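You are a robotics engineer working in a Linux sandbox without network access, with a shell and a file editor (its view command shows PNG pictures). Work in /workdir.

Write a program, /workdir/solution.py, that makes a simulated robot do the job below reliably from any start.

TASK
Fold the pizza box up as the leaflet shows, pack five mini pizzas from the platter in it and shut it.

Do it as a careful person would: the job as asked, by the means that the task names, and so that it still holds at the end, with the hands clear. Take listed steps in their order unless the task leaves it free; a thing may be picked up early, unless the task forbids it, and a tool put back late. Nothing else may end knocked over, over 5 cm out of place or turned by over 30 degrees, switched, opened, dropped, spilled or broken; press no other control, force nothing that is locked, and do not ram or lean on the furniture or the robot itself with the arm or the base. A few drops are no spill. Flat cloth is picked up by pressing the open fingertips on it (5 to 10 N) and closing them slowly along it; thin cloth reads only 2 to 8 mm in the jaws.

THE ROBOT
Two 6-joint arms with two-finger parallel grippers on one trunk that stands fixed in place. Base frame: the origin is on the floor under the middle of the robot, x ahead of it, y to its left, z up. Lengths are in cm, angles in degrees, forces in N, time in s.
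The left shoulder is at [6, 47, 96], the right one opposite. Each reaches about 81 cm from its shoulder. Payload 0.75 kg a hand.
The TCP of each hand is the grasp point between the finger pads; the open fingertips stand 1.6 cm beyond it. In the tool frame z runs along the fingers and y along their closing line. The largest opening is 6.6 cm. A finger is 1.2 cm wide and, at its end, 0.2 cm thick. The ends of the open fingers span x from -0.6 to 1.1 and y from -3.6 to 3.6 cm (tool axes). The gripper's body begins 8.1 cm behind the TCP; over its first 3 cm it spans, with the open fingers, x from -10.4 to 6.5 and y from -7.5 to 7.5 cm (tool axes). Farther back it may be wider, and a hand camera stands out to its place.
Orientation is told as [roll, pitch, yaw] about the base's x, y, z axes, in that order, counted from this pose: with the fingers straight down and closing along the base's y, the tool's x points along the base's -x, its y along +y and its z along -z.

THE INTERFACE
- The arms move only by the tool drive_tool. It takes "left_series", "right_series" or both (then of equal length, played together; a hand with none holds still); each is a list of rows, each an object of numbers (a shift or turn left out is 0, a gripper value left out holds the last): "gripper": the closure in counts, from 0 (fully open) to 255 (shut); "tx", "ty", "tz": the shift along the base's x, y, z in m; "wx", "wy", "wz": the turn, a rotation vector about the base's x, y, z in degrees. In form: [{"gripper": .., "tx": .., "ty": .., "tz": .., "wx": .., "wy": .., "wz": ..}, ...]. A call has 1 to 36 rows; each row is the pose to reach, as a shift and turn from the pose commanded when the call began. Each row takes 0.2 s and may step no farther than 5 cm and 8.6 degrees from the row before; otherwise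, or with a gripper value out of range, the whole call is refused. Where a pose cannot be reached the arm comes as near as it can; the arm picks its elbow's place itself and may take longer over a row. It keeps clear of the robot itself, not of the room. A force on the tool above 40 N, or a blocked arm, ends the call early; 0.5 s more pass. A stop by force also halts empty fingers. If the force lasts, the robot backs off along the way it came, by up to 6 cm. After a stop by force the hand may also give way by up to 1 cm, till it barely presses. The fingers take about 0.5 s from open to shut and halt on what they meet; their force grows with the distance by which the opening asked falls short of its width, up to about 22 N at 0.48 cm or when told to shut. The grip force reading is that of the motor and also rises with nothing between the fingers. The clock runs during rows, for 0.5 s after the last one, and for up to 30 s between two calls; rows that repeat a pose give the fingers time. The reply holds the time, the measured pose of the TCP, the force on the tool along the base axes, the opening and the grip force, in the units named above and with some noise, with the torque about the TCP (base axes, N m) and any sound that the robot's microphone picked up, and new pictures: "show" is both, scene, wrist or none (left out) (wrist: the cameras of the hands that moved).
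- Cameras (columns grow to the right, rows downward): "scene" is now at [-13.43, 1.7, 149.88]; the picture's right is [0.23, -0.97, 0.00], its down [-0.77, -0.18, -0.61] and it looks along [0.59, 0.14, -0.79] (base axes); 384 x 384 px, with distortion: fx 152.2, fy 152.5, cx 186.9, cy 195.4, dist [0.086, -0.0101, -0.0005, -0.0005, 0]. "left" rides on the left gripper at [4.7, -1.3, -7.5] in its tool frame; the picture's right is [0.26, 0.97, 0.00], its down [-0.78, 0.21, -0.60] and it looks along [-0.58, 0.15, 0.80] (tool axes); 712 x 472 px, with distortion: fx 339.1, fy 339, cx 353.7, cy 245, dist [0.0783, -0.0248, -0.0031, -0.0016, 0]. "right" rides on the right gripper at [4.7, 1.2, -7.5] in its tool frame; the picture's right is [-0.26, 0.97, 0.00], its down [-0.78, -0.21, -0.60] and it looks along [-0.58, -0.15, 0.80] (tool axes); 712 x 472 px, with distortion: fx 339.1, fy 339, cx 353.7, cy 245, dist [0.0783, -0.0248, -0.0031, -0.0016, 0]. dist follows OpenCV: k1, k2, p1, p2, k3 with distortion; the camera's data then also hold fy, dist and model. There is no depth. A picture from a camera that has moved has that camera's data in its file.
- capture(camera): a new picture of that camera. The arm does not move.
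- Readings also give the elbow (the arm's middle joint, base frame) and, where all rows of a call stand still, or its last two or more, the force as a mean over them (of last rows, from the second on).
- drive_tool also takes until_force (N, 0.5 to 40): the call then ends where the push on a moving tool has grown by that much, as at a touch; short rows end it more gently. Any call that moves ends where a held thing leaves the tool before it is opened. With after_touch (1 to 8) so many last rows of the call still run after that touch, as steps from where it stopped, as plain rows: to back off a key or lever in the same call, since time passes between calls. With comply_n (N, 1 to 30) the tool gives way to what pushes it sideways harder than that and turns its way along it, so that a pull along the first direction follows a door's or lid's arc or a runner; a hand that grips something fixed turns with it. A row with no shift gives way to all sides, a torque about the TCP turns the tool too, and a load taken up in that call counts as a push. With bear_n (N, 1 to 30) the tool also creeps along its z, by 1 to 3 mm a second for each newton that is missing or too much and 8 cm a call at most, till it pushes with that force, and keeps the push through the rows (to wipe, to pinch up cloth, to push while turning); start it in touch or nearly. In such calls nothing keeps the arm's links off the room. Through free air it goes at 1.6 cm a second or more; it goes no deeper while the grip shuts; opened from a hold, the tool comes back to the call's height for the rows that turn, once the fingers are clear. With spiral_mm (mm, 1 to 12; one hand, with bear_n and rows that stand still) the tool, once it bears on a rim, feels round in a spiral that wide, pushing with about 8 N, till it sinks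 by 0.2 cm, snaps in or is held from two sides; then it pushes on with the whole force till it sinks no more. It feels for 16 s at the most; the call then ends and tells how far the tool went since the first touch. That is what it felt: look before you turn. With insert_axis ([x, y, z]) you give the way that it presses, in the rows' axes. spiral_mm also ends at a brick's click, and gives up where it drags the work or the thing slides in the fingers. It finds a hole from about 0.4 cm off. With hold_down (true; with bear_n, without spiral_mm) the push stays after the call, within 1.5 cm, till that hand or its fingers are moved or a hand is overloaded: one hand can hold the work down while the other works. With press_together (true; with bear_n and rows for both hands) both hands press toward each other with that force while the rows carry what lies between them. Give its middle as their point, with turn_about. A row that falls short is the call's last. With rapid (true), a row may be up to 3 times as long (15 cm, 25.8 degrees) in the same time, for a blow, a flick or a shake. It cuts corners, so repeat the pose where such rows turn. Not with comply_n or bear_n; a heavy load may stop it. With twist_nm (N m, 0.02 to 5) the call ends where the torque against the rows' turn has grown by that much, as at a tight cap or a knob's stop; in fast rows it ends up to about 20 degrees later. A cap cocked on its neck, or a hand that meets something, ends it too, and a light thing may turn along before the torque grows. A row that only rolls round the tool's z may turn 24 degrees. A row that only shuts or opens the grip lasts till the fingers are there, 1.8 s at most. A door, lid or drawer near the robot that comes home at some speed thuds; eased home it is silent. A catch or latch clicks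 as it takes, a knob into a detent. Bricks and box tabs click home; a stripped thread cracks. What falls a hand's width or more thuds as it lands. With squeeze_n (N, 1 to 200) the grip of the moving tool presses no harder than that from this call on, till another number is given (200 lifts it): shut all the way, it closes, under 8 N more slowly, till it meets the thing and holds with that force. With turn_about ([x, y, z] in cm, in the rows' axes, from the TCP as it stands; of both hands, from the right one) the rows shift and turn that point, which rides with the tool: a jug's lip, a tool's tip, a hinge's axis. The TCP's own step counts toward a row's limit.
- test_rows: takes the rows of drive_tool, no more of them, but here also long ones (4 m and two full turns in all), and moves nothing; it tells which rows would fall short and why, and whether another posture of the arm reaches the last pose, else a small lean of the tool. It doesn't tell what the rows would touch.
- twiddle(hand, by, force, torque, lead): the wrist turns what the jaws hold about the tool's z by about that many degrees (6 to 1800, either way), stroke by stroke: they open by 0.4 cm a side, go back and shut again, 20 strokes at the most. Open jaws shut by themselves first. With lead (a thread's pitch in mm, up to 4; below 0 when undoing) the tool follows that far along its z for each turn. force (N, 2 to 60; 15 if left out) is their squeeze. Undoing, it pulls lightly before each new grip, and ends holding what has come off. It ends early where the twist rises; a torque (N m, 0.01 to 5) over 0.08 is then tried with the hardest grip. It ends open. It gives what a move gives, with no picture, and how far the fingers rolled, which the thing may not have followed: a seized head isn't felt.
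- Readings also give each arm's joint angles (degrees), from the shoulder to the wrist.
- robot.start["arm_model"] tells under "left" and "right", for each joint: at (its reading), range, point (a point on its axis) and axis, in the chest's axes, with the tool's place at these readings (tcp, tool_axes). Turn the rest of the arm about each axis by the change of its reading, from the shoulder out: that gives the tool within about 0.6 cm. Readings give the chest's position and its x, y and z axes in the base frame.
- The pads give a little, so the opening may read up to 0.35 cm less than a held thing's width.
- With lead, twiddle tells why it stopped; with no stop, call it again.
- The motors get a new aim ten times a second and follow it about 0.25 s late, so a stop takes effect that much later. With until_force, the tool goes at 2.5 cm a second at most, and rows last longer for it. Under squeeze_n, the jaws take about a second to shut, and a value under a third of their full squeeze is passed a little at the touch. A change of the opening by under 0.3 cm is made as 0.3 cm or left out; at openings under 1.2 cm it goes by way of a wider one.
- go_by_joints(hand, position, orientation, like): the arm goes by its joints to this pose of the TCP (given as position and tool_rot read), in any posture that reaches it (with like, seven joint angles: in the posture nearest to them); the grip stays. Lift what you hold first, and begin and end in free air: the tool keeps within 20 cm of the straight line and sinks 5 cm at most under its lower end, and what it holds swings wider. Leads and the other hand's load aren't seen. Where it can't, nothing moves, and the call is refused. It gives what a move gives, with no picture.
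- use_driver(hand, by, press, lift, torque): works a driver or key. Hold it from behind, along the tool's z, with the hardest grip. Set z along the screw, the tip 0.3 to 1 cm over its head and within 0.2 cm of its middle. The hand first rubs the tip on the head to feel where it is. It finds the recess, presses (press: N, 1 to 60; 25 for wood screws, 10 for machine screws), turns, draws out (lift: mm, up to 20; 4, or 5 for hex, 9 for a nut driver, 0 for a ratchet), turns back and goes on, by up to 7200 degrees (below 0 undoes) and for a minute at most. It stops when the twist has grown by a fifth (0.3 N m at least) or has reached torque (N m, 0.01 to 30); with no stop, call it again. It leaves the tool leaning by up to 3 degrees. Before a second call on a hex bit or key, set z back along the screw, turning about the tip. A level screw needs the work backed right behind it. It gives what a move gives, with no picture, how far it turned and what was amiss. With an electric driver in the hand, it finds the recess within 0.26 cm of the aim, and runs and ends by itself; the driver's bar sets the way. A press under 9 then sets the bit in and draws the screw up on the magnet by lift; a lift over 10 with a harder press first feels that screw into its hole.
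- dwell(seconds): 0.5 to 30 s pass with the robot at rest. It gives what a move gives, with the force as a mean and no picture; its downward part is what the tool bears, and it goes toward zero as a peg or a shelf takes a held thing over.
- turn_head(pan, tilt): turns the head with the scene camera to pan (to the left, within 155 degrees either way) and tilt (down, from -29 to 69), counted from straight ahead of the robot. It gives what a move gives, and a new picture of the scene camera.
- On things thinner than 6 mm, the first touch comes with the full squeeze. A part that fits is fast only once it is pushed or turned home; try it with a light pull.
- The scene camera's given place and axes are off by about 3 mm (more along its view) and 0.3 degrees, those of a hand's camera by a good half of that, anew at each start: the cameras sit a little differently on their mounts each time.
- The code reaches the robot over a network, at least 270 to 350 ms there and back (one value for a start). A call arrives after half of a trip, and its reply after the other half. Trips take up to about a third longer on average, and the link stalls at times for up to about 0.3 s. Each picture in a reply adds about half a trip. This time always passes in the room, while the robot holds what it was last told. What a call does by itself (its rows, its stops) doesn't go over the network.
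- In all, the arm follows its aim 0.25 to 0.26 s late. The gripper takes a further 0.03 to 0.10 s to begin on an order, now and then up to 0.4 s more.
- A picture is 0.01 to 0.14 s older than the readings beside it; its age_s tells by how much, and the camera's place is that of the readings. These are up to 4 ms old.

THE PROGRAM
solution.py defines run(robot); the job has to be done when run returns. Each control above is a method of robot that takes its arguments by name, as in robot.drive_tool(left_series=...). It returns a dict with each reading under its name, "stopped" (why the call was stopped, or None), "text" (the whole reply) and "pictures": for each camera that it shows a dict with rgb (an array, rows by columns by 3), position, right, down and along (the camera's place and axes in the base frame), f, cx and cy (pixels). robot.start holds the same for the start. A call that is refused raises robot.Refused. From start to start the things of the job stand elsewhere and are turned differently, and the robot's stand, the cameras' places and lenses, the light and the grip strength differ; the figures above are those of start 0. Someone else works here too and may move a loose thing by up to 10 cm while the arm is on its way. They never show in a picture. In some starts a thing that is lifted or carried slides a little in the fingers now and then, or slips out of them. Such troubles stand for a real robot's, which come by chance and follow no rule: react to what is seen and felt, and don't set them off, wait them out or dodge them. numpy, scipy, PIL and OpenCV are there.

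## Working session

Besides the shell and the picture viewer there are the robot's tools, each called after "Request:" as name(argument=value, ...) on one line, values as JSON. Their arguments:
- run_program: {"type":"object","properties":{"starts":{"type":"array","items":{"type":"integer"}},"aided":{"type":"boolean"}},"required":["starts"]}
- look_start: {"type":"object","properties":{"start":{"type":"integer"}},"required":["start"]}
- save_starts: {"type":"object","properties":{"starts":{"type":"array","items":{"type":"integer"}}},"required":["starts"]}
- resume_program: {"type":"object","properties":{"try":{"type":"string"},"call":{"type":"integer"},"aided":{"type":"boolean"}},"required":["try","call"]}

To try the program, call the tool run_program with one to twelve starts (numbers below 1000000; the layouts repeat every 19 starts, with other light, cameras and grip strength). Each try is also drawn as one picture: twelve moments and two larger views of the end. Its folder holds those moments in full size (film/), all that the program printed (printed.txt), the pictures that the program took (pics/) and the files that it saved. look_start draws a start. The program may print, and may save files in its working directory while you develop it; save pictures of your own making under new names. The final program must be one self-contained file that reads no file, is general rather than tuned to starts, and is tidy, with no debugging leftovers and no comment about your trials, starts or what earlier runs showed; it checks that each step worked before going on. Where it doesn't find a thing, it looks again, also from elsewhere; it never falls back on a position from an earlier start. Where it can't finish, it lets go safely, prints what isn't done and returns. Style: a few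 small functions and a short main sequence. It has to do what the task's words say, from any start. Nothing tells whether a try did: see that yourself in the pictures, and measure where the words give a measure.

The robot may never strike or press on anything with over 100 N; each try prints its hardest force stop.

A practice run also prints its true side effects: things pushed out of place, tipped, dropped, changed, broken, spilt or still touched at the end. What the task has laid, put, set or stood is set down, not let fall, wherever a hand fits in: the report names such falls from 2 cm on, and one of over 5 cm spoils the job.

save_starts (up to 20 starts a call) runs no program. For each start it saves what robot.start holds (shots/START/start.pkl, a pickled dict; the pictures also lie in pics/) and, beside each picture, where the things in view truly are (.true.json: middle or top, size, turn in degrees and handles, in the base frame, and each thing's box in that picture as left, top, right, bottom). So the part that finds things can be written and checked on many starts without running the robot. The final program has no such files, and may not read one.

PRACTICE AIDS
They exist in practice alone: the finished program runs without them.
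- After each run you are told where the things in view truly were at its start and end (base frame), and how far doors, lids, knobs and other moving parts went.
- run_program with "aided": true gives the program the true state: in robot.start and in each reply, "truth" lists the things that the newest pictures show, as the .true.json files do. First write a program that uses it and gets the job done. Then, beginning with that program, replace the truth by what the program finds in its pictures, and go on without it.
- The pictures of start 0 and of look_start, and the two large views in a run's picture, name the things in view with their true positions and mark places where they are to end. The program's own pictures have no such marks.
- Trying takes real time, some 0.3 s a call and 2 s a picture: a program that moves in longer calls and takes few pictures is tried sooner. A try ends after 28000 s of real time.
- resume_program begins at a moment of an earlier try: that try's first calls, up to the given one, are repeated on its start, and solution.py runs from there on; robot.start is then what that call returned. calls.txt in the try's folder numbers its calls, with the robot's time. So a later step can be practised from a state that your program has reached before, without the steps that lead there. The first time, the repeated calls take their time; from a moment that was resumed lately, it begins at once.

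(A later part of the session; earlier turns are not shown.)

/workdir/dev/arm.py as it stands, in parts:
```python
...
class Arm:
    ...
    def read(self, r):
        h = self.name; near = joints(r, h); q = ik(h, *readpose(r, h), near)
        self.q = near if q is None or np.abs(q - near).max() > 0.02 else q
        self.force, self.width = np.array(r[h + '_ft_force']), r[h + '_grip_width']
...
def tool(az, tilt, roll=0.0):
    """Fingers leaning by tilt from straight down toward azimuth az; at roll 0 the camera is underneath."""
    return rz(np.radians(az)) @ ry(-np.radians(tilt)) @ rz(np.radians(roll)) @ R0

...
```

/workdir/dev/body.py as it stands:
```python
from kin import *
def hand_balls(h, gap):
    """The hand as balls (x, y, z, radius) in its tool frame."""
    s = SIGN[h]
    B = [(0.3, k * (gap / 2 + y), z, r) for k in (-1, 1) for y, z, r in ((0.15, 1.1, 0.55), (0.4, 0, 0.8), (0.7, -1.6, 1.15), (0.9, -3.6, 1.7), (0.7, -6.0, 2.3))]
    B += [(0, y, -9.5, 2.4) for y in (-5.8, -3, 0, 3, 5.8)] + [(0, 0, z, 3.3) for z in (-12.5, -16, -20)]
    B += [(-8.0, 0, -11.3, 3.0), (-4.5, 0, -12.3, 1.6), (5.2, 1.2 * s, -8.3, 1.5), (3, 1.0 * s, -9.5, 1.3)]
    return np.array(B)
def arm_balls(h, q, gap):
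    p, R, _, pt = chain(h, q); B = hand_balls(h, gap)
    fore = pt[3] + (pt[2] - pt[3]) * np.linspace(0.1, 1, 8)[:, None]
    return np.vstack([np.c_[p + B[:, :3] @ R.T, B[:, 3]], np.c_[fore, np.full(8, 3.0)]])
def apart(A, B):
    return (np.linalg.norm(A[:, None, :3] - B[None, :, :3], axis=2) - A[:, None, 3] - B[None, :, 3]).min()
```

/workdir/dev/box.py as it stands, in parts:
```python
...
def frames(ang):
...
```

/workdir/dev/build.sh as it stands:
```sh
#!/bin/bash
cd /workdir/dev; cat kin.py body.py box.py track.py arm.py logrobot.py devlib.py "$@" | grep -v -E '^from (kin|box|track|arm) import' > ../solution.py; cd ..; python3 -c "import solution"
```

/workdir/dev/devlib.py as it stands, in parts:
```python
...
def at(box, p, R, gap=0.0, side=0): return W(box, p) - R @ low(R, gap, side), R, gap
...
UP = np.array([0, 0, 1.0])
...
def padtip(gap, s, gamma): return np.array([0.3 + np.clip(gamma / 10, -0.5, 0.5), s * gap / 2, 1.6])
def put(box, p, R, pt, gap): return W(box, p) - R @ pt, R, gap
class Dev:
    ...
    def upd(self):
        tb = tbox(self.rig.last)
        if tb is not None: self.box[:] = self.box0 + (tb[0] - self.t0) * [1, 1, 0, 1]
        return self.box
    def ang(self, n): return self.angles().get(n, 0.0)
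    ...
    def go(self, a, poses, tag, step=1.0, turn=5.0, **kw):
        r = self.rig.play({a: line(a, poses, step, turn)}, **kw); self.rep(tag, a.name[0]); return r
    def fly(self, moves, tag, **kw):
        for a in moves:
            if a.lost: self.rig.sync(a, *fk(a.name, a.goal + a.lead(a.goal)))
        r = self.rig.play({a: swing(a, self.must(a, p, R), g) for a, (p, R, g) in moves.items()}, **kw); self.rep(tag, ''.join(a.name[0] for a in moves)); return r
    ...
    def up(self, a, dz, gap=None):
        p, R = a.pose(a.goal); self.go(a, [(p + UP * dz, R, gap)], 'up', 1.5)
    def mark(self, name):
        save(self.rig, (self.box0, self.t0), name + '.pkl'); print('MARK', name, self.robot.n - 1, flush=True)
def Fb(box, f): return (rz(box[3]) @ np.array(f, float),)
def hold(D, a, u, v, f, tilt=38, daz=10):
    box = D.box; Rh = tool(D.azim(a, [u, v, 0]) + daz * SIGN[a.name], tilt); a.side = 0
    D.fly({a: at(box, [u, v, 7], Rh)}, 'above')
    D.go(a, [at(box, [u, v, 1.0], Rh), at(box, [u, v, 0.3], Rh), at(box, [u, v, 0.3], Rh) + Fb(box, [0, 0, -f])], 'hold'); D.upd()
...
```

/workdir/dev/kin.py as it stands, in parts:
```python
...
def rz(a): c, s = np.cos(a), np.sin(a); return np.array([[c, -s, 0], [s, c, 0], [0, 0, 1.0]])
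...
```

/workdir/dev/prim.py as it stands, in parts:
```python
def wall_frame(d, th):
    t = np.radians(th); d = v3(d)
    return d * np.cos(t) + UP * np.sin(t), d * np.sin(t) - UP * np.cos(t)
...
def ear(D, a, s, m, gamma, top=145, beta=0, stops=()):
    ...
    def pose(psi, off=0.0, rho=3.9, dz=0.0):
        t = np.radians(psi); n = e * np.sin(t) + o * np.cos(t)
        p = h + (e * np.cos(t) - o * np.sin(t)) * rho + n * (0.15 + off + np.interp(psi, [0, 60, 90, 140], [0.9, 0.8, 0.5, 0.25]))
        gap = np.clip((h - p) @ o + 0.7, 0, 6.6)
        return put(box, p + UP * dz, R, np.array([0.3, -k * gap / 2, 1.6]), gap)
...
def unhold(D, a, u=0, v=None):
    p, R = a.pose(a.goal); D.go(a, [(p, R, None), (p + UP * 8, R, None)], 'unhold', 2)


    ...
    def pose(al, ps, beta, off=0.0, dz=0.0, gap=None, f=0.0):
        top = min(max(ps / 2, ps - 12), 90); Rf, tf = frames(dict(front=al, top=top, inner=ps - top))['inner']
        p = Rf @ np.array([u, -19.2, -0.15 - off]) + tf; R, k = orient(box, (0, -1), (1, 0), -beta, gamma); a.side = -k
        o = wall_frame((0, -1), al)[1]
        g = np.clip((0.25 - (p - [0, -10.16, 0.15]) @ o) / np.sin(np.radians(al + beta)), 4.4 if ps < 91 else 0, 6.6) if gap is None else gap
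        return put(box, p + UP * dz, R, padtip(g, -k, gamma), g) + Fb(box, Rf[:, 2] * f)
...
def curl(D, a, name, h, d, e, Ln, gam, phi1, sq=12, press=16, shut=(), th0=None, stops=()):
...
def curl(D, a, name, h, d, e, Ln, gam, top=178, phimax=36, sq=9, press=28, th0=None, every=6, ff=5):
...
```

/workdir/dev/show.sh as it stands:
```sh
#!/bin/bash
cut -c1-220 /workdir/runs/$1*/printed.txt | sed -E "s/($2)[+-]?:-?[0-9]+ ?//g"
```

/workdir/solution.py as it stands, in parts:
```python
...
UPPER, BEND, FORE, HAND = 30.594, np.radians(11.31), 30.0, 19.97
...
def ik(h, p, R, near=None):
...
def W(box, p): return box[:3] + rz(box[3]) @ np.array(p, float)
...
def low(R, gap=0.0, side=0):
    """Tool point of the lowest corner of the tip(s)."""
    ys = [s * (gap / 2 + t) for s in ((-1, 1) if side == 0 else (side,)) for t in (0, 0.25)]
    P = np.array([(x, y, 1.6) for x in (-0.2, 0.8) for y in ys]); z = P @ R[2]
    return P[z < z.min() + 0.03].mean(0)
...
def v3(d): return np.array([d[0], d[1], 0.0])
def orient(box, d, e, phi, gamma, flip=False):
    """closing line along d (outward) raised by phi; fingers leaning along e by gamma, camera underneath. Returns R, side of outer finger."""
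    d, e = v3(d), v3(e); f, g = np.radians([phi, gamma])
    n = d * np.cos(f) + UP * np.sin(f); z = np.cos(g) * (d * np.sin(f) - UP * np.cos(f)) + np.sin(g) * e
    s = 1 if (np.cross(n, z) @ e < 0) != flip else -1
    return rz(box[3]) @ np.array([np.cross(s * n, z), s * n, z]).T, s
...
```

Request:
resume_program(try="026_start12", call=158, aided=true)

```text
start 12: the program ran to its end; ended at 500 s after 38 calls; force stops 0; side effects: none; picture: runs/027_start12/film.png
truly, at the start (base frame, cm): pizza box middle [40.1, 6.6, 74.1], turned -1.0 degrees; mini pizza middle [35.9, -25.5, 76.0], turned -84.0 degrees; pizza box inside top [40.1, 6.8, 74.3], turned -1.0 degrees; mini pizza middle [43.7, -29.0, 76.0], turned 136.0 degrees; mini pizza middle [28.6, -31.5, 76.0], turned -14.0 degrees; mini pizza middle [44.2, -38.4, 76.0], turned 66.0 degrees; mini pizza middle [36.4, -35.0, 76.0], turned -154.0 degrees; pizza box left front ear middle [27.9, -5.9, 74.1], turned to -0.0 degrees (shut 90.0, open 0.0); pizza box left side middle [28.1, 6.8, 74.1], turned to 0.0 degrees (shut 90.0, open 0.0); pizza box front wall middle [39.9, -6.0, 74.1], turned to -0.0 degrees (shut 90.0, open 0.0); pizza box wall top middle [39.9, -8.7, 74.1], turned to -0.0 degrees (shut 90.0, open 0.0); pizza box inner wall middle [39.9, -11.4, 74.1], turned to 0.0 degrees (shut 90.0, open 0.0); pizza box left back ear middle [28.3, 19.3, 74.1], turned to 0.0 degrees (shut 90.0, open 0.0); pizza box right front ear middle [52.0, -6.3, 74.1], turned to -0.0 degrees (shut 90.0, open 0.0); pizza box back wall middle [40.3, 19.2, 74.1], turned to -0.0 degrees (shut 90.0, open 0.0); pizza box right side middle [52.2, 6.4, 74.1], turned to 0.0 degrees (shut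 90.0, open 0.0)
truly, at the end (base frame, cm): pizza box middle [43.5, 2.5, 74.2], turned 1.0 degrees; mini pizza middle [35.9, -25.5, 76.0], turned -84.0 degrees; pizza box inside top [43.5, 2.7, 74.3], turned 1.0 degrees; mini pizza middle [43.7, -29.0, 76.0], turned 136.0 degrees; mini pizza middle [28.6, -31.5, 76.0], turned -14.0 degrees; mini pizza middle [44.2, -38.4, 76.0], turned 66.0 degrees; mini pizza middle [36.4, -35.0, 76.0], turned -154.0 degrees; pizza box wall top middle [43.6, -7.3, 79.0], turned to 80.2 degrees (shut 90.0, open 0.0); pizza box front wall middle [43.6, -7.7, 76.6], turned to 89.5 degrees (shut 90.0, open 0.0); pizza box inner wall middle [43.6, -6.9, 76.7], turned to 98.8 degrees (shut 90.0, open 0.0); pizza box lid middle [43.1, 27.2, 74.1], turned to 0.0 degrees (shut 90.0, open 0.0); pizza box lid flap middle [42.9, 36.5, 76.1], turned to 98.4 degrees (shut 90.0, open 0.0); pizza box left lid wing middle [34.1, 27.3, 76.0], turned to 98.0 degrees (shut 90.0, open 0.0); pizza box right lid wing middle [54.0, 27.7, 74.8], turned to 20.0 degrees (shut 90.0, open 0.0); pizza box left side middle [33.9, 2.4, 76.6], turned to 91.5 degrees (shut 90.0, open 0.0); pizza box right back ear middle [50.4, 13.2, 76.6], turned to 74.0 degrees (shut 90.0, open 0.0)
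truly, parts that move: pizza box left front ear turns from 90 (shut) to 0 (open) degrees: -0 at the start, -0 to 89.6 on the way, 89.6 at the end; pizza box left side turns from 90 (shut) to 0 (open) degrees: 0 at the start, 0 to 91.6 on the way, 91.5 at the end; pizza box front wall turns from 90 (shut) to 0 (open) degrees: -0 at the start, -0 to 89.5 on the way, 89.5 at the end; pizza box wall top turns from 90 (shut) to 0 (open) degrees: -0 at the start, -0 to 80.2 on the way, 80.2 at the end; pizza box inner wall turns from 90 (shut) to 0 (open) degrees: 0 at the start, 0 to 98.8 on the way, 98.8 at the end; pizza box left back ear turns from 90 (shut) to 0 (open) degrees: 0 at the start, 0 to 83.6 on the way, 83.6 at the end; pizza box right front ear turns from 90 (shut) to 0 (open) degrees: -0 at the start, -0 to -0 on the way, -0 at the end; pizza box back wall turns from 90 (shut) to 0 (open) degrees: -0 at the start, -0.2 to -0 on the way, -0 at the end
1.3 phi0 24 r 2.493833585290674 end 177
25 above | l [-10.72  25.93  10.14] e[ 0.13 -0.07  0.09] F[ 1 -1 -4] w6.5/0| box [-0.  -0.5  0.2] -1 t0 bear-:84 fear-:90 flap:98 front:90 inner:99 top:80 wing-:82
26 down | l [-10.7   26.02   2.82] e[ 0.06  0.02 -0.19] F[-2  0 25] w6.3/0| box [-0.  -0.5  0.2] -1 t0 bear-:84 fear-:90 flap:98 front:90 inner:99 top:80 wing-:82
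27 squeeze | l [-10.21  26.07   2.57] e[ 0.08  0.07 -0.23] F[-6 -1 23] w5.7/0| box [-0.1 -0.4  0.2] -1 t0 bear-:84 fear-:90 flap:98 front:90 inner:99 top:80 wing-:84
28 curl th112 phi33 g4.5 | l [-8.33 26.08  2.4 ] e[ 0.06  0.08 -0.29] F[-5 -1 21] w3.9/0| box [-0.1 -0.4  0.2] -1 t0 bear-:84 fear-:90 flap:98 front:90 inner:99 top:80 wing-:116
29 curl th142 phi30 g3.0 | l [-7.18 26.04  1.55] e[-0.01  0.04 -0.22] F[-1 -2 26] w2.5/0| box [-0.1 -0.4  0.2] -1 t0 bear-:84 fear-:90 flap:98 front:90 inner:99 top:80 wing-:147
30 curl th172 phi10 g2.0 | l [-6.62 26.06  0.56] e[ 0.07  0.06 -0.09] F[ 0 -2 24] w1.7/0| box [-0.1 -0.4  0.2] -1 t0 bear-:84 fear-:90 flap:98 front:90 inner:99 top:80 wing-:172
31 curl th177 phi4 g2.0 | l [-6.74 26.07  0.6 ] e[-0.07  0.07  0.17] F[-5  0 34] w1.7/5| box [-0.1 -0.4  0.2] -1 t0 bear-:84 fear-:90 flap:98 front:90 inner:99 top:80 wing-:172
32 open | l [-10.91  26.08   6.89] e[0.03 0.08 0.05] F[-1  0 -4] w6.5/0| box [-0.6  0.   0.1] 1 t0 bear-:84 fear-:90 flap:98 front:90 inner:99 top:80 wing-:98
   rest wing- 98.1
   plan a 2.4 off 1.2 phi0 -2 r None end 79
33 above | l [13.51 26.16  7.04] e[-0.    0.16  0.04] F[-8  1  1] w6.5/0| box [-0.1 -0.5  0.1] -1 t0 bear+:74 fear-:90 flap:98 front:90 inner:99 top:80 wing+:19
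34 down | l [13.29 26.19 -0.03] e[-0.17  0.19 -0.04] F[-5  2 31] w6.4/0| box [-0.1 -0.5  0.2] -1 t0 bear+:74 fear-:90 flap:98 front:90 inner:99 top:80 wing+:19
35 squeeze | l [13.19 26.2  -0.  ] e[ 0.13  0.2  -0.03] F[ 5  1 28] w6.2/7| box [ 0.  -0.5  0.2] -1 t0 bear+:74 fear-:90 flap:98 front:90 inner:99 top:80 wing+:19
36 curl th49 phi16 g5.6 | l [12.19 26.31  1.7 ] e[-0.11  0.31 -0.16] F[ 5  2 29] w5.5/7| box [ 0.  -0.5  0.2] -1 t0 bear+:74 fear-:90 flap:98 front:90 inner:99 top:80 wing+:47
left hand cannot reach [52. 29. 77.]
37 up | l [12.92 26.08 10.03] e[0.11 0.08 0.03] F[ 1  1 -4] w6.6/0| box [-0.6 -0.6  0.2] 1 t0 bear+:74 fear-:90 flap:98 front:90 inner:99 top:80 wing+:20
38 away | l [ 2.4  26.4  17.98] e[-0.01 -0.03 -0.02] F[ 6 -4  0] w6.6/0| box [-0.6 -0.6  0.2] 1 t0 bear+:74 flap:98 front:90 inner:99 side-:92 top:80 wing+:20 wing-:98
MARK curled 38
```

```bash
cd /workdir; dev/show.sh 027 'bear|fear|side|front|inner|top' | grep -v -E ' (above|down|squeeze) '
```

```text
   plan a 2.6 off 2.2 phi0 -2 r 1.522334608445069 end 147
4 curl th62 phi14 g5.3 | l [-0.21 36.62  1.48] e[-0.22 -0.15 -0.12] F[-1  5 21] w4.9/0| box [-0.  -0.5  0.1] -1 t0 flap:63 wing+:19 wing-:32
5 curl th92 phi30 g4.2 | l [-0.14 34.98  2.05] e[-0.14 -0.2  -0.27] F[ 1  5 21] w3.6/0| box [-0.  -0.5  0.2] -1 t0 flap:96 wing+:19 wing-:32
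6 curl th122 phi36 g2.4 | l [-0.15 33.53  1.49] e[-0.15 -0.04 -0.23] F[ 1  6 20] w2.0/0| box [-0.  -0.5  0.2] -1 t0 flap:127 wing+:19 wing-:32
7 curl th147 phi30 g1.6 | l [-0.11 32.99  0.94] e[-0.11 -0.03 -0.18] F[ 3  4 24] w1.2/4| box [-0.  -0.5  0.2] -1 t0 flap:152 wing+:19 wing-:32
8 open | l [ 0.06 37.41  7.71] e[ 0.06 -0.07  0.02] F[ 1 -1 -4] w6.5/0| box [ 0.1 -0.9  0.2] -2 t0 flap:81 wing+:19 wing-:32
   rest flap 81.4
   plan a 4.6 off 1.4 phi0 24 r 2.582408211876673 end 176
12 curl th111 phi33 g4.7 | l [-0.25 33.49  2.61] e[-0.25 -0.1  -0.23] F[ 0  5 22] w4.3/0| box [-0.  -0.5  0.2] -1 t0 flap:115 wing+:19 wing-:32
13 curl th141 phi31 g3.1 | l [-0.15 32.21  1.72] e[-0.16 -0.08 -0.17] F[ 2  3 27] w2.7/0| box [-0.  -0.5  0.1] -1 t0 flap:146 wing+:19 wing-:32
14 curl th171 phi11 g2.1 | l [-0.17 31.29  0.65] e[-0.17 -0.44 -0.05] F[ 2  2 28] w1.8/2| box [-0.  -0.5  0.2] -1 t0 flap:172 wing+:19 wing-:32
15 curl th176 phi5 g2.0 | l [-0.16 31.41  0.67] e[-0.16 -0.28  0.2 ] F[-1  4 35] w1.8/4| box [-0.  -0.5  0.2] -1 t0 flap:172 wing+:19 wing-:32
16 open | l [-0.07 35.75  6.73] e[-0.07 -0.14 -0.11] F[ 0  0 -4] w6.5/0| box [0.  0.7 0.2] -1 t0 flap:99 wing+:19 wing-:32
   rest flap 98.6
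   plan a 2.7 off 2.1 phi0 -2 r 1.6032463177632692 end 147
20 curl th62 phi13 g5.3 | l [-11.74  25.96   1.44] e[-0.08 -0.04 -0.12] F[-5 -1 20] w5.2/3| box [-0.  -0.5  0.2] -1 t0 flap:98 wing-:62
21 curl th92 phi28 g4.2 | l [-10.11  25.92   1.96] e[-0.1  -0.08 -0.25] F[-6 -2 21] w3.6/0| box [-0.  -0.5  0.2] -1 t0 flap:98 wing-:95
22 curl th122 phi36 g2.5 | l [-8.55 25.91  1.52] e[-0.16 -0.09 -0.24] F[-7  0 23] w2.1/0| box [-0.  -0.5  0.2] -1 t0 flap:98 wing-:127
23 curl th147 phi30 g1.7 | l [-7.91 25.9   0.94] e[-0.1  -0.1  -0.19] F[-2 -2 26] w1.2/1| box [-0.  -0.5  0.2] -1 t0 flap:98 wing-:154
24 open | l [-12.19  26.04   7.69] e[ 0.05  0.04 -0.  ] F[ 0  0 -5] w6.5/0| box [ 0.4 -0.6  0.2] -1 t0 flap:98 wing-:82
   rest wing- 82.1
   plan a 4.5 off 1.3 phi0 24 r 2.493833585290674 end 177
28 curl th112 phi33 g4.5 | l [-8.33 26.08  2.4 ] e[ 0.06  0.08 -0.29] F[-5 -1 21] w3.9/0| box [-0.1 -0.4  0.2] -1 t0 flap:98 wing-:116
29 curl th142 phi30 g3.0 | l [-7.18 26.04  1.55] e[-0.01  0.04 -0.22] F[-1 -2 26] w2.5/0| box [-0.1 -0.4  0.2] -1 t0 flap:98 wing-:147
30 curl th172 phi10 g2.0 | l [-6.62 26.06  0.56] e[ 0.07  0.06 -0.09] F[ 0 -2 24] w1.7/0| box [-0.1 -0.4  0.2] -1 t0 flap:98 wing-:172
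31 curl th177 phi4 g2.0 | l [-6.74 26.07  0.6 ] e[-0.07  0.07  0.17] F[-5  0 34] w1.7/5| box [-0.1 -0.4  0.2] -1 t0 flap:98 wing-:172
32 open | l [-10.91  26.08   6.89] e[0.03 0.08 0.05] F[-1  0 -4] w6.5/0| box [-0.6  0.   0.1] 1 t0 flap:98 wing-:98
   rest wing- 98.1
   plan a 2.4 off 1.2 phi0 -2 r None end 79
36 curl th49 phi16 g5.6 | l [12.19 26.31  1.7 ] e[-0.11  0.31 -0.16] F[ 5  2 29] w5.5/7| box [ 0.  -0.5  0.2] -1 t0 flap:98 wing+:47
left hand cannot reach [52. 29. 77.]
37 up | l [12.92 26.08 10.03] e[0.11 0.08 0.03] F[ 1  1 -4] w6.6/0| box [-0.6 -0.6  0.2] 1 t0 flap:98 wing+:20
38 away | l [ 2.4  26.4  17.98] e[-0.01 -0.03 -0.02] F[ 6 -4  0] w6.6/0| box [-0.6 -0.6  0.2] 1 t0 flap:98 wing+:20 wing-:98
MARK curled 38
```

```bash
cd /workdir
cd dev; cat > /tmp/t.py <<'E'
import sys; sys.path.insert(0,'/workdir')
from solution import *
box=np.array([43.5,2.5,74,0.])
for box in (np.array([43.5,2.5,74,0.]),np.array([40,7,74,0.])):
  for h,d,nm in (((9.2,26),(1,0),'w+'),((9.65,5),(1,0),'s+'),((-9.65,5),(-1,0),'s-')):
    for e,g in (((0,-1),5),((0,-1),25),((0,-1),40),((0,1),0),((0,1),15),((0,1),30)):
        q=None; out=[]
        for phi in range(-3,40,3):
            R,k=orient(box,d,e,phi,g); p=W(box,np.array([*h,0.3])-v3(d)*2.5)-R@low(R,5,-k); q=ik('left',p,R,q)
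            if q is None: break
            out.append(np.degrees(q))
        out=np.array(out)
        if len(out)>1: print(nm,e,g,len(out),'maxstep %.0f'%np.abs(np.diff(out,axis=0)).max(),np.round(out[0]),np.round(out[-1]))
E
python3 /tmp/t.py
```

```text
w+ (0, -1) 5 15 maxstep 26 [ 20.  47.  77.   7.  58. -74.] [  28.   32.  115. -112.   14.   45.]
w+ (0, -1) 25 15 maxstep 343 [ 12.  45.  84.  32.  53. -97.] [ 17.  33. 119. 137.  21. 144.]
w+ (0, -1) 40 15 maxstep 352 [   6.   48.   86.   50.   57. -115.] [  8.  37. 117. 114.  38. 158.]
w+ (0, 1) 0 15 maxstep 163 [ 21.  47.  76.   1.  60. 110.] [ 29.  33. 115.  82. -18.  32.]
w+ (0, 1) 15 15 maxstep 352 [ 26.  51.  68. -13.  70. 121.] [  35.   37.  107.  -74.   36. -167.]
w+ (0, 1) 30 15 maxstep 355 [ 31.  59.  57. -24.  83. 127.] [  40.   44.   95.  -64.   55. -174.]
s+ (0, -1) 25 15 maxstep 69 [ 33.  62.  48.  26.  60. -68.] [  42.   45.   91. -104.    4.   45.]
s+ (0, -1) 40 15 maxstep 346 [ 29.  59.  61.  48.  52. -88.] [ 36.  46.  95. 133.  19. 163.]
s- (0, -1) 5 15 maxstep 4 [ 55.  40.  90.   1.  44. -35.] [ 43.  62.  52.  29.  93. -51.]
s- (0, -1) 25 15 maxstep 4 [ 49.  35. 106.  39.  23. -75.] [ 37.  52.  75.  45.  74. -65.]
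s- (0, -1) 40 15 maxstep 7 [  44.   35.  114.   93.   26. -132.] [ 34.  49.  88.  62.  66. -80.]
s- (0, 1) 0 15 maxstep 4 [ 56.  41.  88.  -3.  49. 148.] [ 43.  63.  49.  26.  98. 130.]
s- (0, 1) 15 14 maxstep 8 [ 59.  49.  74. -11.  69. 154.] [ 48.  74.  26.  16. 115. 135.]
s- (0, 1) 30 8 maxstep 6 [ 62.  60.  54. -16.  91. 156.] [ 56.  73.  28.  -4. 114. 141.]
w+ (0, -1) 5 15 maxstep 39 [ 16.  39.  92.   7.  51. -78.] [  24.   27.  127. -141.   16.   71.]
w+ (0, -1) 25 15 maxstep 346 [   7.   39.   96.   34.   50. -106.] [ 10.  29. 129. 137.  27. 138.]
w+ (0, -1) 40 15 maxstep 353 [   1.   43.   97.   51.   56. -124.] [  1.  34. 126. 113.  43. 152.]
w+ (0, 1) 0 15 maxstep 159 [ 17.  40.  91.   1.  52. 106.] [ 25.  28. 127.  57. -19.  55.]
w+ (0, 1) 15 15 maxstep 351 [ 23.  43.  86. -14.  61. 121.] [  32.   31.  120.  -86.   33. -155.]
w+ (0, 1) 30 15 maxstep 354 [ 29.  49.  78. -26.  73. 130.] [  38.   37.  110.  -70.   51. -165.]
s+ (0, -1) 5 15 maxstep 9 [ 37.  57.  55.   6.  67. -55.] [ 49.  42.  95. -66.  27.  13.]
s+ (0, -1) 25 15 maxstep 80 [ 31.  51.  73.  30.  50. -77.] [ 41.  38. 106.  18. -10. -77.]
s+ (0, -1) 40 15 maxstep 349 [  26.   50.   80.   55.   47. -101.] [ 34.  40. 109. 143.  26. 151.]
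s+ (0, 1) 0 15 maxstep 352 [ 38.  59.  52.   2.  71. 127.] [  49.   42.   93.  -62.   33. -170.]
s+ (0, 1) 15 15 maxstep 355 [ 42.  71.  27.  -9.  93. 132.] [  53.   49.   80.  -53.   53. -178.]
s- (0, -1) 5 15 maxstep 4 [ 56.  32. 106.   1.  36. -35.] [ 42.  50.  76.  29.  83. -58.]
s- (0, -1) 25 15 maxstep 4 [ 49.  28. 120.  54.  17. -91.] [ 36.  44.  93.  46.  69. -73.]
s- (0, -1) 40 15 maxstep 8 [  43.   30.  127.  107.   28. -150.] [ 32.  42. 103.  64.  63. -90.]
s- (0, 1) 0 15 maxstep 4 [ 56.  33. 104.  -4.  41. 149.] [ 42.  51.  74.  25.  86. 123.]
s- (0, 1) 15 15 maxstep 3 [ 60.  40.  92. -12.  60. 157.] [ 46.  58.  60.  15. 100. 128.]
s- (0, 1) 30 15 maxstep 4 [ 63.  49.  77. -16.  80. 160.] [ 51.  68.  42.   7. 116. 130.]
```

```bash
cd /workdir/dev; cat >> prim.py <<'E'

def lid_pt(tau, P, b=None):
    b = min(tau, 78) if b is None else b
    Rf, tf = frames(dict(back=b, lid=tau - b))['lid']; return Rf @ np.array(P, float) + tf
def raise_lid(D, a, s=-1, top=85):
    box = D.upd(); a.side = 0
    def P(tau, g, dz=0.0):
        R, k = orient(box, (s, 0), (0, 1), 0, np.interp(tau, [20, 85], [0, 28]), flip=True)
        return put(box, lid_pt(tau, [s * 9.15, 27, 2.2], tau) + UP * dz, R, np.array([0.3, 0, 1.0]), g)
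    D.fly({a: P(0, 3.5, 6)}, 'above')
    D.go(a, [P(0, 3.5), P(0, 0), P(0, 0), P(0, 0), P(0, 0), P(0, 0)], 'grip', squeeze_n=10)
    for t0, t1 in ((0, 30), (30, 60), (60, top)):
        D.go(a, [P(t, 0) for t in np.linspace(t0, t1, 5)[1:]], 'raise %d' % t1, 1.5)
    D.go(a, [P(t, 0) for t in np.linspace(top, 0.5 * top - 5, 6)[1:]], 'ease', 1.5)
    p, R, _ = P(0.5 * top - 5, 0)
    D.go(a, [(p, R, 3.0)] * 3 + [(p + rz(box[3]) @ np.array([0, -5, 6]), R, 3.0)], 'let go', 1.5, squeeze_n=200)
def swing_lid(D, a, taus, gam=10, u=0.0, approach=True, t0=None):
    box = D.box; R, k = orient(box, (0, 1), (1, 0), -5, gam); a.side = k
    def P(tau, out=0.0, dz=0.0):
        b = min(tau, 78) + np.interp(tau, [168, 180], [0, 12])
        C = lid_pt(tau, [u, 34.45, -0.15], b); r, o = wall_frame((0, 1), tau)
        p = C - 1.5 * (UP if tau < 90 else r)
        return put(box, p + np.array([0, out, dz]), R, padtip(6.6, k, gam), 6.6)
    was = D.ang('back') + D.ang('lid') if t0 is None else t0
    if approach:
        D.fly({a: P(was, 1.5, 6)}, 'above'); D.go(a, [P(was, 1.5), P(was)], 'behind', 1.5)
    for t in taus:
        D.go(a, [P(x) for x in np.linspace(was, t, int(abs(t - was) / 5) + 2)[1:]], 'swing %d' % t, 1.5); was = t
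E
cat > exp19.py <<'E'
def run(robot):
    D = Dev(robot, 1500, '/workdir/runs/027_start12/curled.pkl'); L, Rr, box = D.L, D.R, D.box
    for _ in range(3):
        curl(D, L, 'wing+', (9.2, 26), (1, 0), (0, -1), 3.95, -15, top=168, every=12)
        if D.ang('wing+') > 88: break
    D.mark('curled')
    hold(D, Rr, 0, -2, 15, 25)
    raise_lid(D, L); unhold(D, Rr)
    D.fly({L: at(box, [0, 20, 26], tool(-45, 15), 6.6)}, 'away', show='both'); D.upd(); D.mark('raised')
    Rh = tool(80, 42, 0); Rr.side = 0
    D.fly({Rr: at(box, [0, -9.9, 10], Rh)}, 'above')
    D.go(Rr, [at(box, [0, -9.9, 5.8], Rh), at(box, [0, -9.9, 5.1], Rh), at(box, [0, -9.9, 5.1], Rh) + Fb(box, [0, 0, -10])], 'hold')
    swing_lid(D, L, (70, 90, 110, 125))
    p, R = Rr.pose(Rr.goal); D.go(Rr, [(p + UP * 0.7, R, None), (p + [-3, -12, 5], R, None)], 'unhold', 2, show='both'); D.mark('half')
    swing_lid(D, L, (145, 160, 166, 170, 174, 177, 180, 181), approach=False, t0=125)
    D.up(L, 8)
    D.fly({L: at(box, [0, 14, 20], tool(-60, 25), 6.6)}, 'away', show='both'); D.mark('shut')
E
./build.sh prim.py exp19.py
```

```text
(no output)
```

Request:
resume_program(try="027_start12", call=196, aided=true)

```text
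start 12: the program crashed; ended at 599 s after 37 calls; force stops 0; side effects: none; picture: runs/028_start12/film.png
truly, at the start (base frame, cm): pizza box middle [40.1, 6.6, 74.1], turned -1.0 degrees; mini pizza middle [35.9, -25.5, 76.0], turned -84.0 degrees; pizza box inside top [40.1, 6.8, 74.3], turned -1.0 degrees; mini pizza middle [43.7, -29.0, 76.0], turned 136.0 degrees; mini pizza middle [28.6, -31.5, 76.0], turned -14.0 degrees; mini pizza middle [44.2, -38.4, 76.0], turned 66.0 degrees; mini pizza middle [36.4, -35.0, 76.0], turned -154.0 degrees; pizza box left front ear middle [27.9, -5.9, 74.1], turned to -0.0 degrees (shut 90.0, open 0.0); pizza box left side middle [28.1, 6.8, 74.1], turned to 0.0 degrees (shut 90.0, open 0.0); pizza box front wall middle [39.9, -6.0, 74.1], turned to -0.0 degrees (shut 90.0, open 0.0); pizza box wall top middle [39.9, -8.7, 74.1], turned to -0.0 degrees (shut 90.0, open 0.0); pizza box inner wall middle [39.9, -11.4, 74.1], turned to 0.0 degrees (shut 90.0, open 0.0); pizza box left back ear middle [28.3, 19.3, 74.1], turned to 0.0 degrees (shut 90.0, open 0.0); pizza box right front ear middle [52.0, -6.3, 74.1], turned to -0.0 degrees (shut 90.0, open 0.0); pizza box back wall middle [40.3, 19.2, 74.1], turned to -0.0 degrees (shut 90.0, open 0.0); pizza box right side middle [52.2, 6.4, 74.1], turned to 0.0 degrees (shut 90.0, open 0.0)
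truly, at the end (base frame, cm): pizza box middle [43.5, 2.6, 74.1], turned 1.0 degrees; mini pizza middle [35.9, -25.5, 76.0], turned -84.0 degrees; pizza box inside top [43.5, 2.7, 74.3], turned 1.0 degrees; mini pizza middle [43.7, -29.0, 76.0], turned 136.0 degrees; mini pizza middle [28.6, -31.5, 76.0], turned -14.0 degrees; mini pizza middle [44.2, -38.4, 76.0], turned 66.0 degrees; mini pizza middle [36.4, -35.0, 76.0], turned -154.0 degrees; pizza box wall top middle [43.7, -7.3, 79.0], turned to 79.5 degrees (shut 90.0, open 0.0); pizza box front wall middle [43.7, -7.6, 76.6], turned to 89.5 degrees (shut 90.0, open 0.0); pizza box left front ear middle [37.0, -7.4, 76.5], turned to 89.6 degrees (shut 90.0, open 0.0); platter middle [38.1, -31.1, 74.6], turned 66.0 degrees; pizza box inner wall middle [43.7, -6.9, 76.7], turned to 99.5 degrees (shut 90.0, open 0.0); pizza box right side middle [53.2, 2.8, 76.6], turned to 88.6 degrees (shut 90.0, open 0.0); pizza box left side middle [33.8, 2.3, 76.6], turned to 90.4 degrees (shut 90.0, open 0.0); pizza box right back ear middle [50.3, 13.3, 76.6], turned to 74.7 degrees (shut 90.0, open 0.0); pizza box left back ear middle [36.3, 12.5, 76.5], turned to 84.4 degrees (shut 90.0, open 0.0)
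truly, parts that move: pizza box left front ear turns from 90 (shut) to 0 (open) degrees: -0 at the start, -0 to 89.6 on the way, 89.6 at the end; pizza box left side turns from 90 (shut) to 0 (open) degrees: 0 at the start, 0 to 91.5 on the way, 90.4 at the end; pizza box front wall turns from 90 (shut) to 0 (open) degrees: -0 at the start, -0 to 89.6 on the way, 89.5 at the end; pizza box wall top turns from 90 (shut) to 0 (open) degrees: -0 at the start, -0 to 80.2 on the way, 79.5 at the end; pizza box inner wall turns from 90 (shut) to 0 (open) degrees: 0 at the start, 0 to 99.5 on the way, 99.5 at the end; pizza box left back ear turns from 90 (shut) to 0 (open) degrees: 0 at the start, 0 to 84.6 on the way, 84.4 at the end; pizza box right front ear turns from 90 (shut) to 0 (open) degrees: -0 at the start, -0 to -0 on the way, -0 at the end; pizza box back wall turns from 90 (shut) to 0 (open) degrees: -0 at the start, -0 to 4.3 on the way, 3.7 at the end
 | l [ 0.04 33.13 15.9 ] e[ 0.04 -0.13 -0.09] F[ 5 -3  0] w6.6/0| box [-0.1 -0.5  0.1] -1 t0 fear-:90 flap:79 front:90 inner:100 lid:24 side+:89 side-:90 top:80 wing+:95
32 behind | l [-0.11 32.15  9.87] e[-0.11  0.39 -0.12] F[-7  5  2] w6.6/0| box [-0.1 -0.5  0.1] -1 t0 fear-:90 flap:84 front:90 inner:100 lid:27 side-:90 top:80 wing+:95 wing-:90
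33 swing 70 | l [-0.03 18.71 21.35] e[-0.03 -0.01 -0.06] F[-6  5 -2] w6.6/0| box [ 0.  -0.4  0.1] -2 t0 fear-:90 flap:89 front:90 inner:100 lid:23 side+:89 side-:90 top:80 wing+:95
34 swing 90 | l [-0.   11.4  22.76] e[-0.   -0.02 -0.07] F[-6  6 -2] w6.6/0| box [ 0.  -0.4  0.1] -2 t0 back:4 bear+:75 bear-:84 fear-:90 front:90 inner:100 side+:89 side-:90 top:80
35 swing 110 | l [ 0.02  5.29 21.79] e[0.02 0.03 0.  ] F[-7  9 -3] w6.6/0| box [ 0.  -0.4  0.1] -2 t0 back:4 bear+:75 bear-:84 fear-:90 front:90 inner:100 side+:89 side-:90 top:80
36 swing 125 | l [ 0.15  1.15 19.7 ] e[0.15 0.07 0.05] F[-2  4  0] w6.6/0| box [ 0.  -0.4  0.1] -2 t0 back:4 bear+:75 bear-:84 fear-:90 front:90 inner:100 side+:89 side-:90 top:80
37 unhold | r [ -3.56 -21.74  10.14] e[-0.01  0.01  0.03] F[ 6  4 -4] w0.0/17| box [ 0.  -0.4  0.1] -2 t0 bear+:75 bear-:84 fear-:90 front:90 inner:100 side+:89 side-:90 top:80
MARK half 37
Traceback (most recent call last):
  File "solution.py", line 734, in run
    swing_lid(D, L, (145, 160, 166, 170, 174, 177, 180, 181), approach=False, t0=125)
    ~~~~~~~~~^^^^^^^^^^^^^^^^^^^^^^^^^^^^^^^^^^^^^^^^^^^^^^^^^^^^^^^^^^^^^^^^^^^^^^^^
  File "solution.py", line 719, in swing_lid
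    D.go(a, [P(x) for x in np.linspace(was, t, int(abs(t - was) / 5) + 2)[1:]], 'swing %d' % t, 1.5); was = t
    ~~~~^^^^^^^^^^^^^^^^^^^^^^^^^^^^^^^^^^^^^^^^^^^^^^^^^^^^^^^^^^^^^^^^^^^^^^^^^^^^^^^^^^^^^^^^^^^^
  File "solution.py", line 486, in go
    r = self.rig.play({a: line(a, poses, step, turn)}, **kw); self.rep(tag, a.name[0]); return r
                          ~~~~^^^^^^^^^^^^^^^^^^^^^^
  File "solution.py", line 323, in line
    if not inlim(q) or np.abs(q - was).max() > 0.5: raise Trouble('%s hand cannot reach %s' % (a.name, np.round(p)))
                                                    ^^^^^^^^^^^^^^^^^^^^^^^^^^^^^^^^^^^^^^^^^^^^^^^^^^^^^^^^^^^^^^^^
<run_path>.Trouble: left hand cannot reach [44. -1. 94.]
```

```bash
cd /workdir; dev/show.sh 028 'fear|side|front|inner|top' | grep -v -E ' (above|down|squeeze) ' | head -24
```

```text
   plan a 2.4 off 1.3 phi0 -2 r None end 80
4 curl th80 phi33 g4.7 | l [10.45 25.9   2.72] e[-0.28 -0.1  -0.23] F[-1  1 29] w4.5/5| box [-0.1 -0.5  0.2] -1 t0 bear+:74 flap:98 wing+:84 wing-:98
5 open | l [12.36 26.01  7.9 ] e[-0.03  0.01 -0.15] F[ 0  0 -5] w6.5/0| box [-0.1 -0.5  0.1] -1 t0 bear+:74 flap:98 wing+:42 wing-:98
   rest wing+ 42.0
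   plan a 3.1 off 2.1 phi0 2 r 1.7063083412483875 end 152
9 curl th102 phi29 g3.9 | l [ 8.99 25.9   1.84] e[-0.39 -0.09 -0.31] F[ 2 -1 28] w3.4/0| box [-0.1 -0.5  0.2] -1 t0 bear+:74 flap:98 wing+:106 wing-:98
10 curl th152 phi25 g1.9 | l [ 7.34 25.92  0.88] e[-0.33 -0.08 -0.21] F[ 1  1 22] w1.5/4| box [-0.1 -0.5  0.2] -1 t0 bear+:74 flap:98 wing+:158 wing-:98
11 open | l [12.12 26.03  7.21] e[-0.01  0.03  0.05] F[ 0  0 -5] w6.5/0| box [-0.2 -0.5  0.2] -1 t0 bear+:74 flap:98 wing+:83 wing-:98
   rest wing+ 83.4
   plan a 4.5 off 1.3 phi0 24 r 2.491342584081805 end 168
15 curl th143 phi30 g2.9 | l [ 6.96 25.83  1.59] e[-0.27 -0.17 -0.19] F[ 6 -1 21] w2.6/0| box [-0.1 -0.5  0.2] -1 t0 bear+:74 flap:98 wing+:145 wing-:98
16 curl th168 phi14 g2.1 | l [ 6.15 25.84  0.59] e[-0.43 -0.16 -0.18] F[ 1  1 23] w1.5/0| box [-0.1 -0.5  0.2] -1 t0 bear+:74 flap:98 wing+:172 wing-:98
17 open | l [10.81 25.86  6.8 ] e[-0.13 -0.14 -0.04] F[ 1  0 -5] w6.5/0| box [-0.2 -0.6  0.1] -1 t0 bear+:74 flap:98 wing+:95 wing-:98
   rest wing+ 94.9
MARK curled 17
19 hold | r [ 0.05 -2.07  0.51] e[ 0.05 -0.07  0.21] F[ 0 -1 17] w0.0/16| box [-0.1 -0.5  0.1] -1 t0 bear-:84 flap:98 wing+:95
21 grip | l [-9.37 27.05  1.68] e[-0.22  0.05 -0.07] F[0 0 8] w0.2/9| box [-0.1 -0.5  0.1] -1 t0 bear-:84 flap:98 wing-:92
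22 raise 30 | l [-9.42 23.1   9.47] e[-0.27 -0.09 -0.36] F[  0  -1 -10] w0.3/9| box [-0.1 -0.5  0.1] -1 t0 bear-:84 flap:98 lid:18 wing-:90
23 raise 60 | l [-9.12 16.75 14.58] e[ 0.03  0.38 -0.54] F[-3  7 -9] w0.2/9| box [ 0.  -0.4  0.7] -1 t3 bear-:84 flap:98 lid:47 wing-:89
24 raise 85 CLOSE 1.8 | l [-8.86 10.15 15.59] e[ 0.29  0.88 -0.76] F[-7 18 -8] w0.3/10| box [ 0.1 -0.4  1. ] -1 t5 bear-:85 flap:76 lid:69 wing-:92
25 ease | l [-9.39 21.49 11.46] e[-0.24 -0.28 -0.02] F[ 5 -7 -3] w0.2/9| box [-0.1 -0.5  0.1] 0 t0 bear-:84 flap:79 lid:35 wing-:90
26 let go | l [-9.21 16.72 17.51] e[-0.06 -0.04  0.02] F[-5  5  0] w3.0/0| box [-0.1 -0.5  0.1] 0 t0 back:4 bear+:75 bear-:84 wing-:90
27 unhold | r [ 0.19 -1.96  8.5 ] e[0.2  0.04 0.2 ] F[ 1  0 -4] w0.0/18| box [-0.1 -0.5  0.1] 0 t0 back:4 bear+:75 bear-:84 wing-:90
28 away | l [ 0.04 20.03 26.04] e[0.04 0.03 0.04] F[ 0  0 -2] w6.6/0| box [-0.1 -0.5  0.1] 0 t0 back:4 bear+:75 bear-:84 
```

```bash
cd /workdir
cd dev; python3 - <<'E'
s=open('prim.py').read()
s=s.replace("""    box = D.box; R, k = orient(box, (0, 1), (1, 0), -5, gam); a.side = k
    def P(tau, out=0.0, dz=0.0):
""","""    box = D.box
    def P(tau, out=0.0, dz=0.0):
        R, k = orient(box, (0, 1), (1, 0), np.interp(tau, [80, 140], [-5, 28]), gam); a.side = k
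""")
open('prim.py','w').write(s)
E
cat > exp19.py <<'E'
def run(robot):
    D = Dev(robot, 1500, '/workdir/runs/028_start12/curled.pkl'); L, Rr, box = D.L, D.R, D.box
    D.known.update({'side+': 89, 'side-': 91, 'bear+': 74, 'bear-': 84})
    hold(D, Rr, 0, -4, 15, 25)
    D.up(L, 5); ear(D, L, 1, 1, 20, 178); ear(D, L, -1, 1, 10, 178)
    D.fly({L: at(box, [0, 20, 16], tool(-60, 25), 6.6)}, 'away', show='both'); D.mark('ears')
    raise_lid(D, L); unhold(D, Rr)
    D.fly({L: at(box, [0, 20, 26], tool(-45, 15), 6.6)}, 'away', show='both'); D.upd(); D.mark('raised')
    Rh = tool(80, 42, 0); Rr.side = 0
    D.fly({Rr: at(box, [0, -9.9, 10], Rh)}, 'above')
    D.go(Rr, [at(box, [0, -9.9, 5.8], Rh), at(box, [0, -9.9, 5.1], Rh), at(box, [0, -9.9, 5.1], Rh) + Fb(box, [0, 0, -10])], 'hold')
    swing_lid(D, L, (70, 90, 110, 125))
    p, R = Rr.pose(Rr.goal); D.go(Rr, [(p + UP * 0.7, R, None), (p + [-3, -12, 5], R, None)], 'unhold', 2, show='both'); D.mark('half')
    swing_lid(D, L, (145, 160, 166, 170, 174, 177, 180, 181), approach=False, t0=125)
    D.up(L, 8)
    D.fly({L: at(box, [0, 14, 20], tool(-60, 25), 6.6)}, 'away', show='both'); D.mark('shut')
E
./build.sh prim.py exp19.py
```

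```text
(no output)
```

Request:
resume_program(try="028_start12", call=213, aided=true)

```text
start 12: the program crashed; ended at 618 s after 27 calls; force stops 0; side effects: pizza box roll is still touched; pizza box lid is still touched; picture: runs/029_start12/film.png
truly, at the start (base frame, cm): pizza box middle [40.1, 6.6, 74.1], turned -1.0 degrees; mini pizza middle [35.9, -25.5, 76.0], turned -84.0 degrees; pizza box inside top [40.1, 6.8, 74.3], turned -1.0 degrees; mini pizza middle [43.7, -29.0, 76.0], turned 136.0 degrees; mini pizza middle [28.6, -31.5, 76.0], turned -14.0 degrees; mini pizza middle [44.2, -38.4, 76.0], turned 66.0 degrees; mini pizza middle [36.4, -35.0, 76.0], turned -154.0 degrees; pizza box left front ear middle [27.9, -5.9, 74.1], turned to -0.0 degrees (shut 90.0, open 0.0); pizza box left side middle [28.1, 6.8, 74.1], turned to 0.0 degrees (shut 90.0, open 0.0); pizza box front wall middle [39.9, -6.0, 74.1], turned to -0.0 degrees (shut 90.0, open 0.0); pizza box wall top middle [39.9, -8.7, 74.1], turned to -0.0 degrees (shut 90.0, open 0.0); pizza box inner wall middle [39.9, -11.4, 74.1], turned to 0.0 degrees (shut 90.0, open 0.0); pizza box left back ear middle [28.3, 19.3, 74.1], turned to 0.0 degrees (shut 90.0, open 0.0); pizza box right front ear middle [52.0, -6.3, 74.1], turned to -0.0 degrees (shut 90.0, open 0.0); pizza box back wall middle [40.3, 19.2, 74.1], turned to -0.0 degrees (shut 90.0, open 0.0); pizza box right side middle [52.2, 6.4, 74.1], turned to 0.0 degrees (shut 90.0, open 0.0)
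truly, at the end (base frame, cm): pizza box middle [43.5, 2.6, 74.2], turned 1.0 degrees; mini pizza middle [35.9, -25.5, 76.0], turned -84.0 degrees; pizza box inside top [43.5, 2.8, 74.3], turned 1.0 degrees; mini pizza middle [43.7, -29.0, 76.0], turned 136.0 degrees; mini pizza middle [28.6, -31.5, 76.0], turned -14.0 degrees; mini pizza middle [44.2, -38.4, 76.0], turned 66.0 degrees; mini pizza middle [36.4, -35.0, 76.0], turned -154.0 degrees; pizza box lid flap middle [43.2, 11.8, 98.0], turned to 98.1 degrees (shut 90.0, open 0.0); pizza box wall top middle [43.7, -7.2, 79.0], turned to 80.2 degrees (shut 90.0, open 0.0); pizza box front wall middle [43.7, -7.6, 76.6], turned to 89.7 degrees (shut 90.0, open 0.0); pizza box inner wall middle [43.7, -6.9, 76.7], turned to 98.8 degrees (shut 90.0, open 0.0); pizza box left front ear middle [37.1, -7.4, 76.5], turned to 89.6 degrees (shut 90.0, open 0.0); pizza box lid middle [43.2, 13.6, 88.6], turned to 7.4 degrees (shut 90.0, open 0.0); pizza box right lid wing middle [52.3, 12.0, 88.9], turned to 94.9 degrees (shut 90.0, open 0.0); pizza box left lid wing middle [34.1, 11.5, 88.9], turned to 91.3 degrees (shut 90.0, open 0.0); pizza box left side middle [33.9, 2.3, 76.6], turned to 91.5 degrees (shut 90.0, open 0.0)
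truly, parts that move: pizza box left front ear turns from 90 (shut) to 0 (open) degrees: -0 at the start, -0 to 89.6 on the way, 89.6 at the end; pizza box left side turns from 90 (shut) to 0 (open) degrees: 0 at the start, 0 to 91.5 on the way, 91.5 at the end; pizza box front wall turns from 90 (shut) to 0 (open) degrees: -0 at the start, -0 to 89.7 on the way, 89.7 at the end; pizza box wall top turns from 90 (shut) to 0 (open) degrees: -0 at the start, -0 to 80.2 on the way, 80.2 at the end; pizza box inner wall turns from 90 (shut) to 0 (open) degrees: 0 at the start, 0 to 98.8 on the way, 98.8 at the end; pizza box left back ear turns from 90 (shut) to 0 (open) degrees: 0 at the start, 0 to 172 on the way, 92.6 at the end; pizza box right front ear turns from 90 (shut) to 0 (open) degrees: -0 at the start, -0 to 89.6 on the way, 89.6 at the end; pizza box back wall turns from 90 (shut) to 0 (open) degrees: -0 at the start, -0 to 24.5 on the way, 24.5 at the end
 -0.4  0.1] -1 t0 bear-:93 fear+:90 fear-:90 front:90 inner:99 side+:89 side-:92 top:80 wing-:91
21 away | l [ 0.12 19.98 26.  ] e[ 0.12 -0.02 -0.  ] F[ 2 -1 -3] w6.6/0| box [ 0.  -0.4  0.1] -1 t0 back:24 bear+:91 bear-:93 fear-:90 front:90 inner:99 side+:89 side-:92 top:80
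MARK raised 21
22 above | r [ 0.07 -9.93 10.04] e[ 0.07 -0.03  0.04] F[ 7  4 -3] w0.0/17| box [-0.1 -0.5  0.1] -1 t0 fear-:90 flap:98 front:90 inner:99 lid:-1 side+:89 side-:92 top:80 wing+:95
23 hold | r [ -0.   -10.08   5.23] e[-0.   -0.18  0.13] F[-4 -3 15] w0.0/17| box [-0.1 -0.5  0.1] -1 t0 bear+:91 bear-:93 fear-:90 flap:98 front:90 inner:99 side+:89 side-:92 top:80
24 above | l [ 0.08 34.14 14.13] e[ 0.07 -0.02  0.05] F[2 0 3] w6.6/0| box [-0.1 -0.5  0.1] -1 t0 fear-:90 flap:98 front:90 inner:99 lid:-1 side+:89 side-:92 top:80 wing+:95
25 behind | l [-0.12 32.7   8.15] e[-0.12  0.04  0.08] F[-4  3  0] w6.6/0| box [-0.1 -0.5  0.1] -1 t0 fear-:90 flap:98 front:90 inner:99 lid:-1 side-:92 top:80 wing+:95 wing-:91
26 swing 70 | l [ 0.1  18.87 21.46] e[0.1  0.15 0.05] F[-5  4 -2] w6.6/0| box [-0.1 -0.5  0.1] -1 t0 fear-:90 flap:98 front:90 inner:99 lid:5 side-:92 top:80 wing+:95 wing-:91
27 swing 90 | l [ 0.13 11.51 22.84] e[0.13 0.08 0.  ] F[-6  8 -2] w6.6/0| box [-0.1 -0.5  0.2] -1 t0 fear-:90 flap:98 front:90 inner:99 lid:7 side-:92 top:80 wing+:95 wing-:91
Traceback (most recent call last):
  File "solution.py", line 732, in run
    swing_lid(D, L, (70, 90, 110, 125))
    ~~~~~~~~~^^^^^^^^^^^^^^^^^^^^^^^^^^
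  File "solution.py", line 720, in swing_lid
    D.go(a, [P(x) for x in np.linspace(was, t, int(abs(t - was) / 5) + 2)[1:]], 'swing %d' % t, 1.5); was = t
    ~~~~^^^^^^^^^^^^^^^^^^^^^^^^^^^^^^^^^^^^^^^^^^^^^^^^^^^^^^^^^^^^^^^^^^^^^^^^^^^^^^^^^^^^^^^^^^^^
  File "solution.py", line 486, in go
    r = self.rig.play({a: line(a, poses, step, turn)}, **kw); self.rep(tag, a.name[0]); return r
                          ~~~~^^^^^^^^^^^^^^^^^^^^^^
  File "solution.py", line 323, in line
    if not inlim(q) or np.abs(q - was).max() > 0.5: raise Trouble('%s hand cannot reach %s' % (a.name, np.round(p)))
                                                    ^^^^^^^^^^^^^^^^^^^^^^^^^^^^^^^^^^^^^^^^^^^^^^^^^^^^^^^^^^^^^^^^
<run_path>.Trouble: left hand cannot reach [44.  5. 97.]
```

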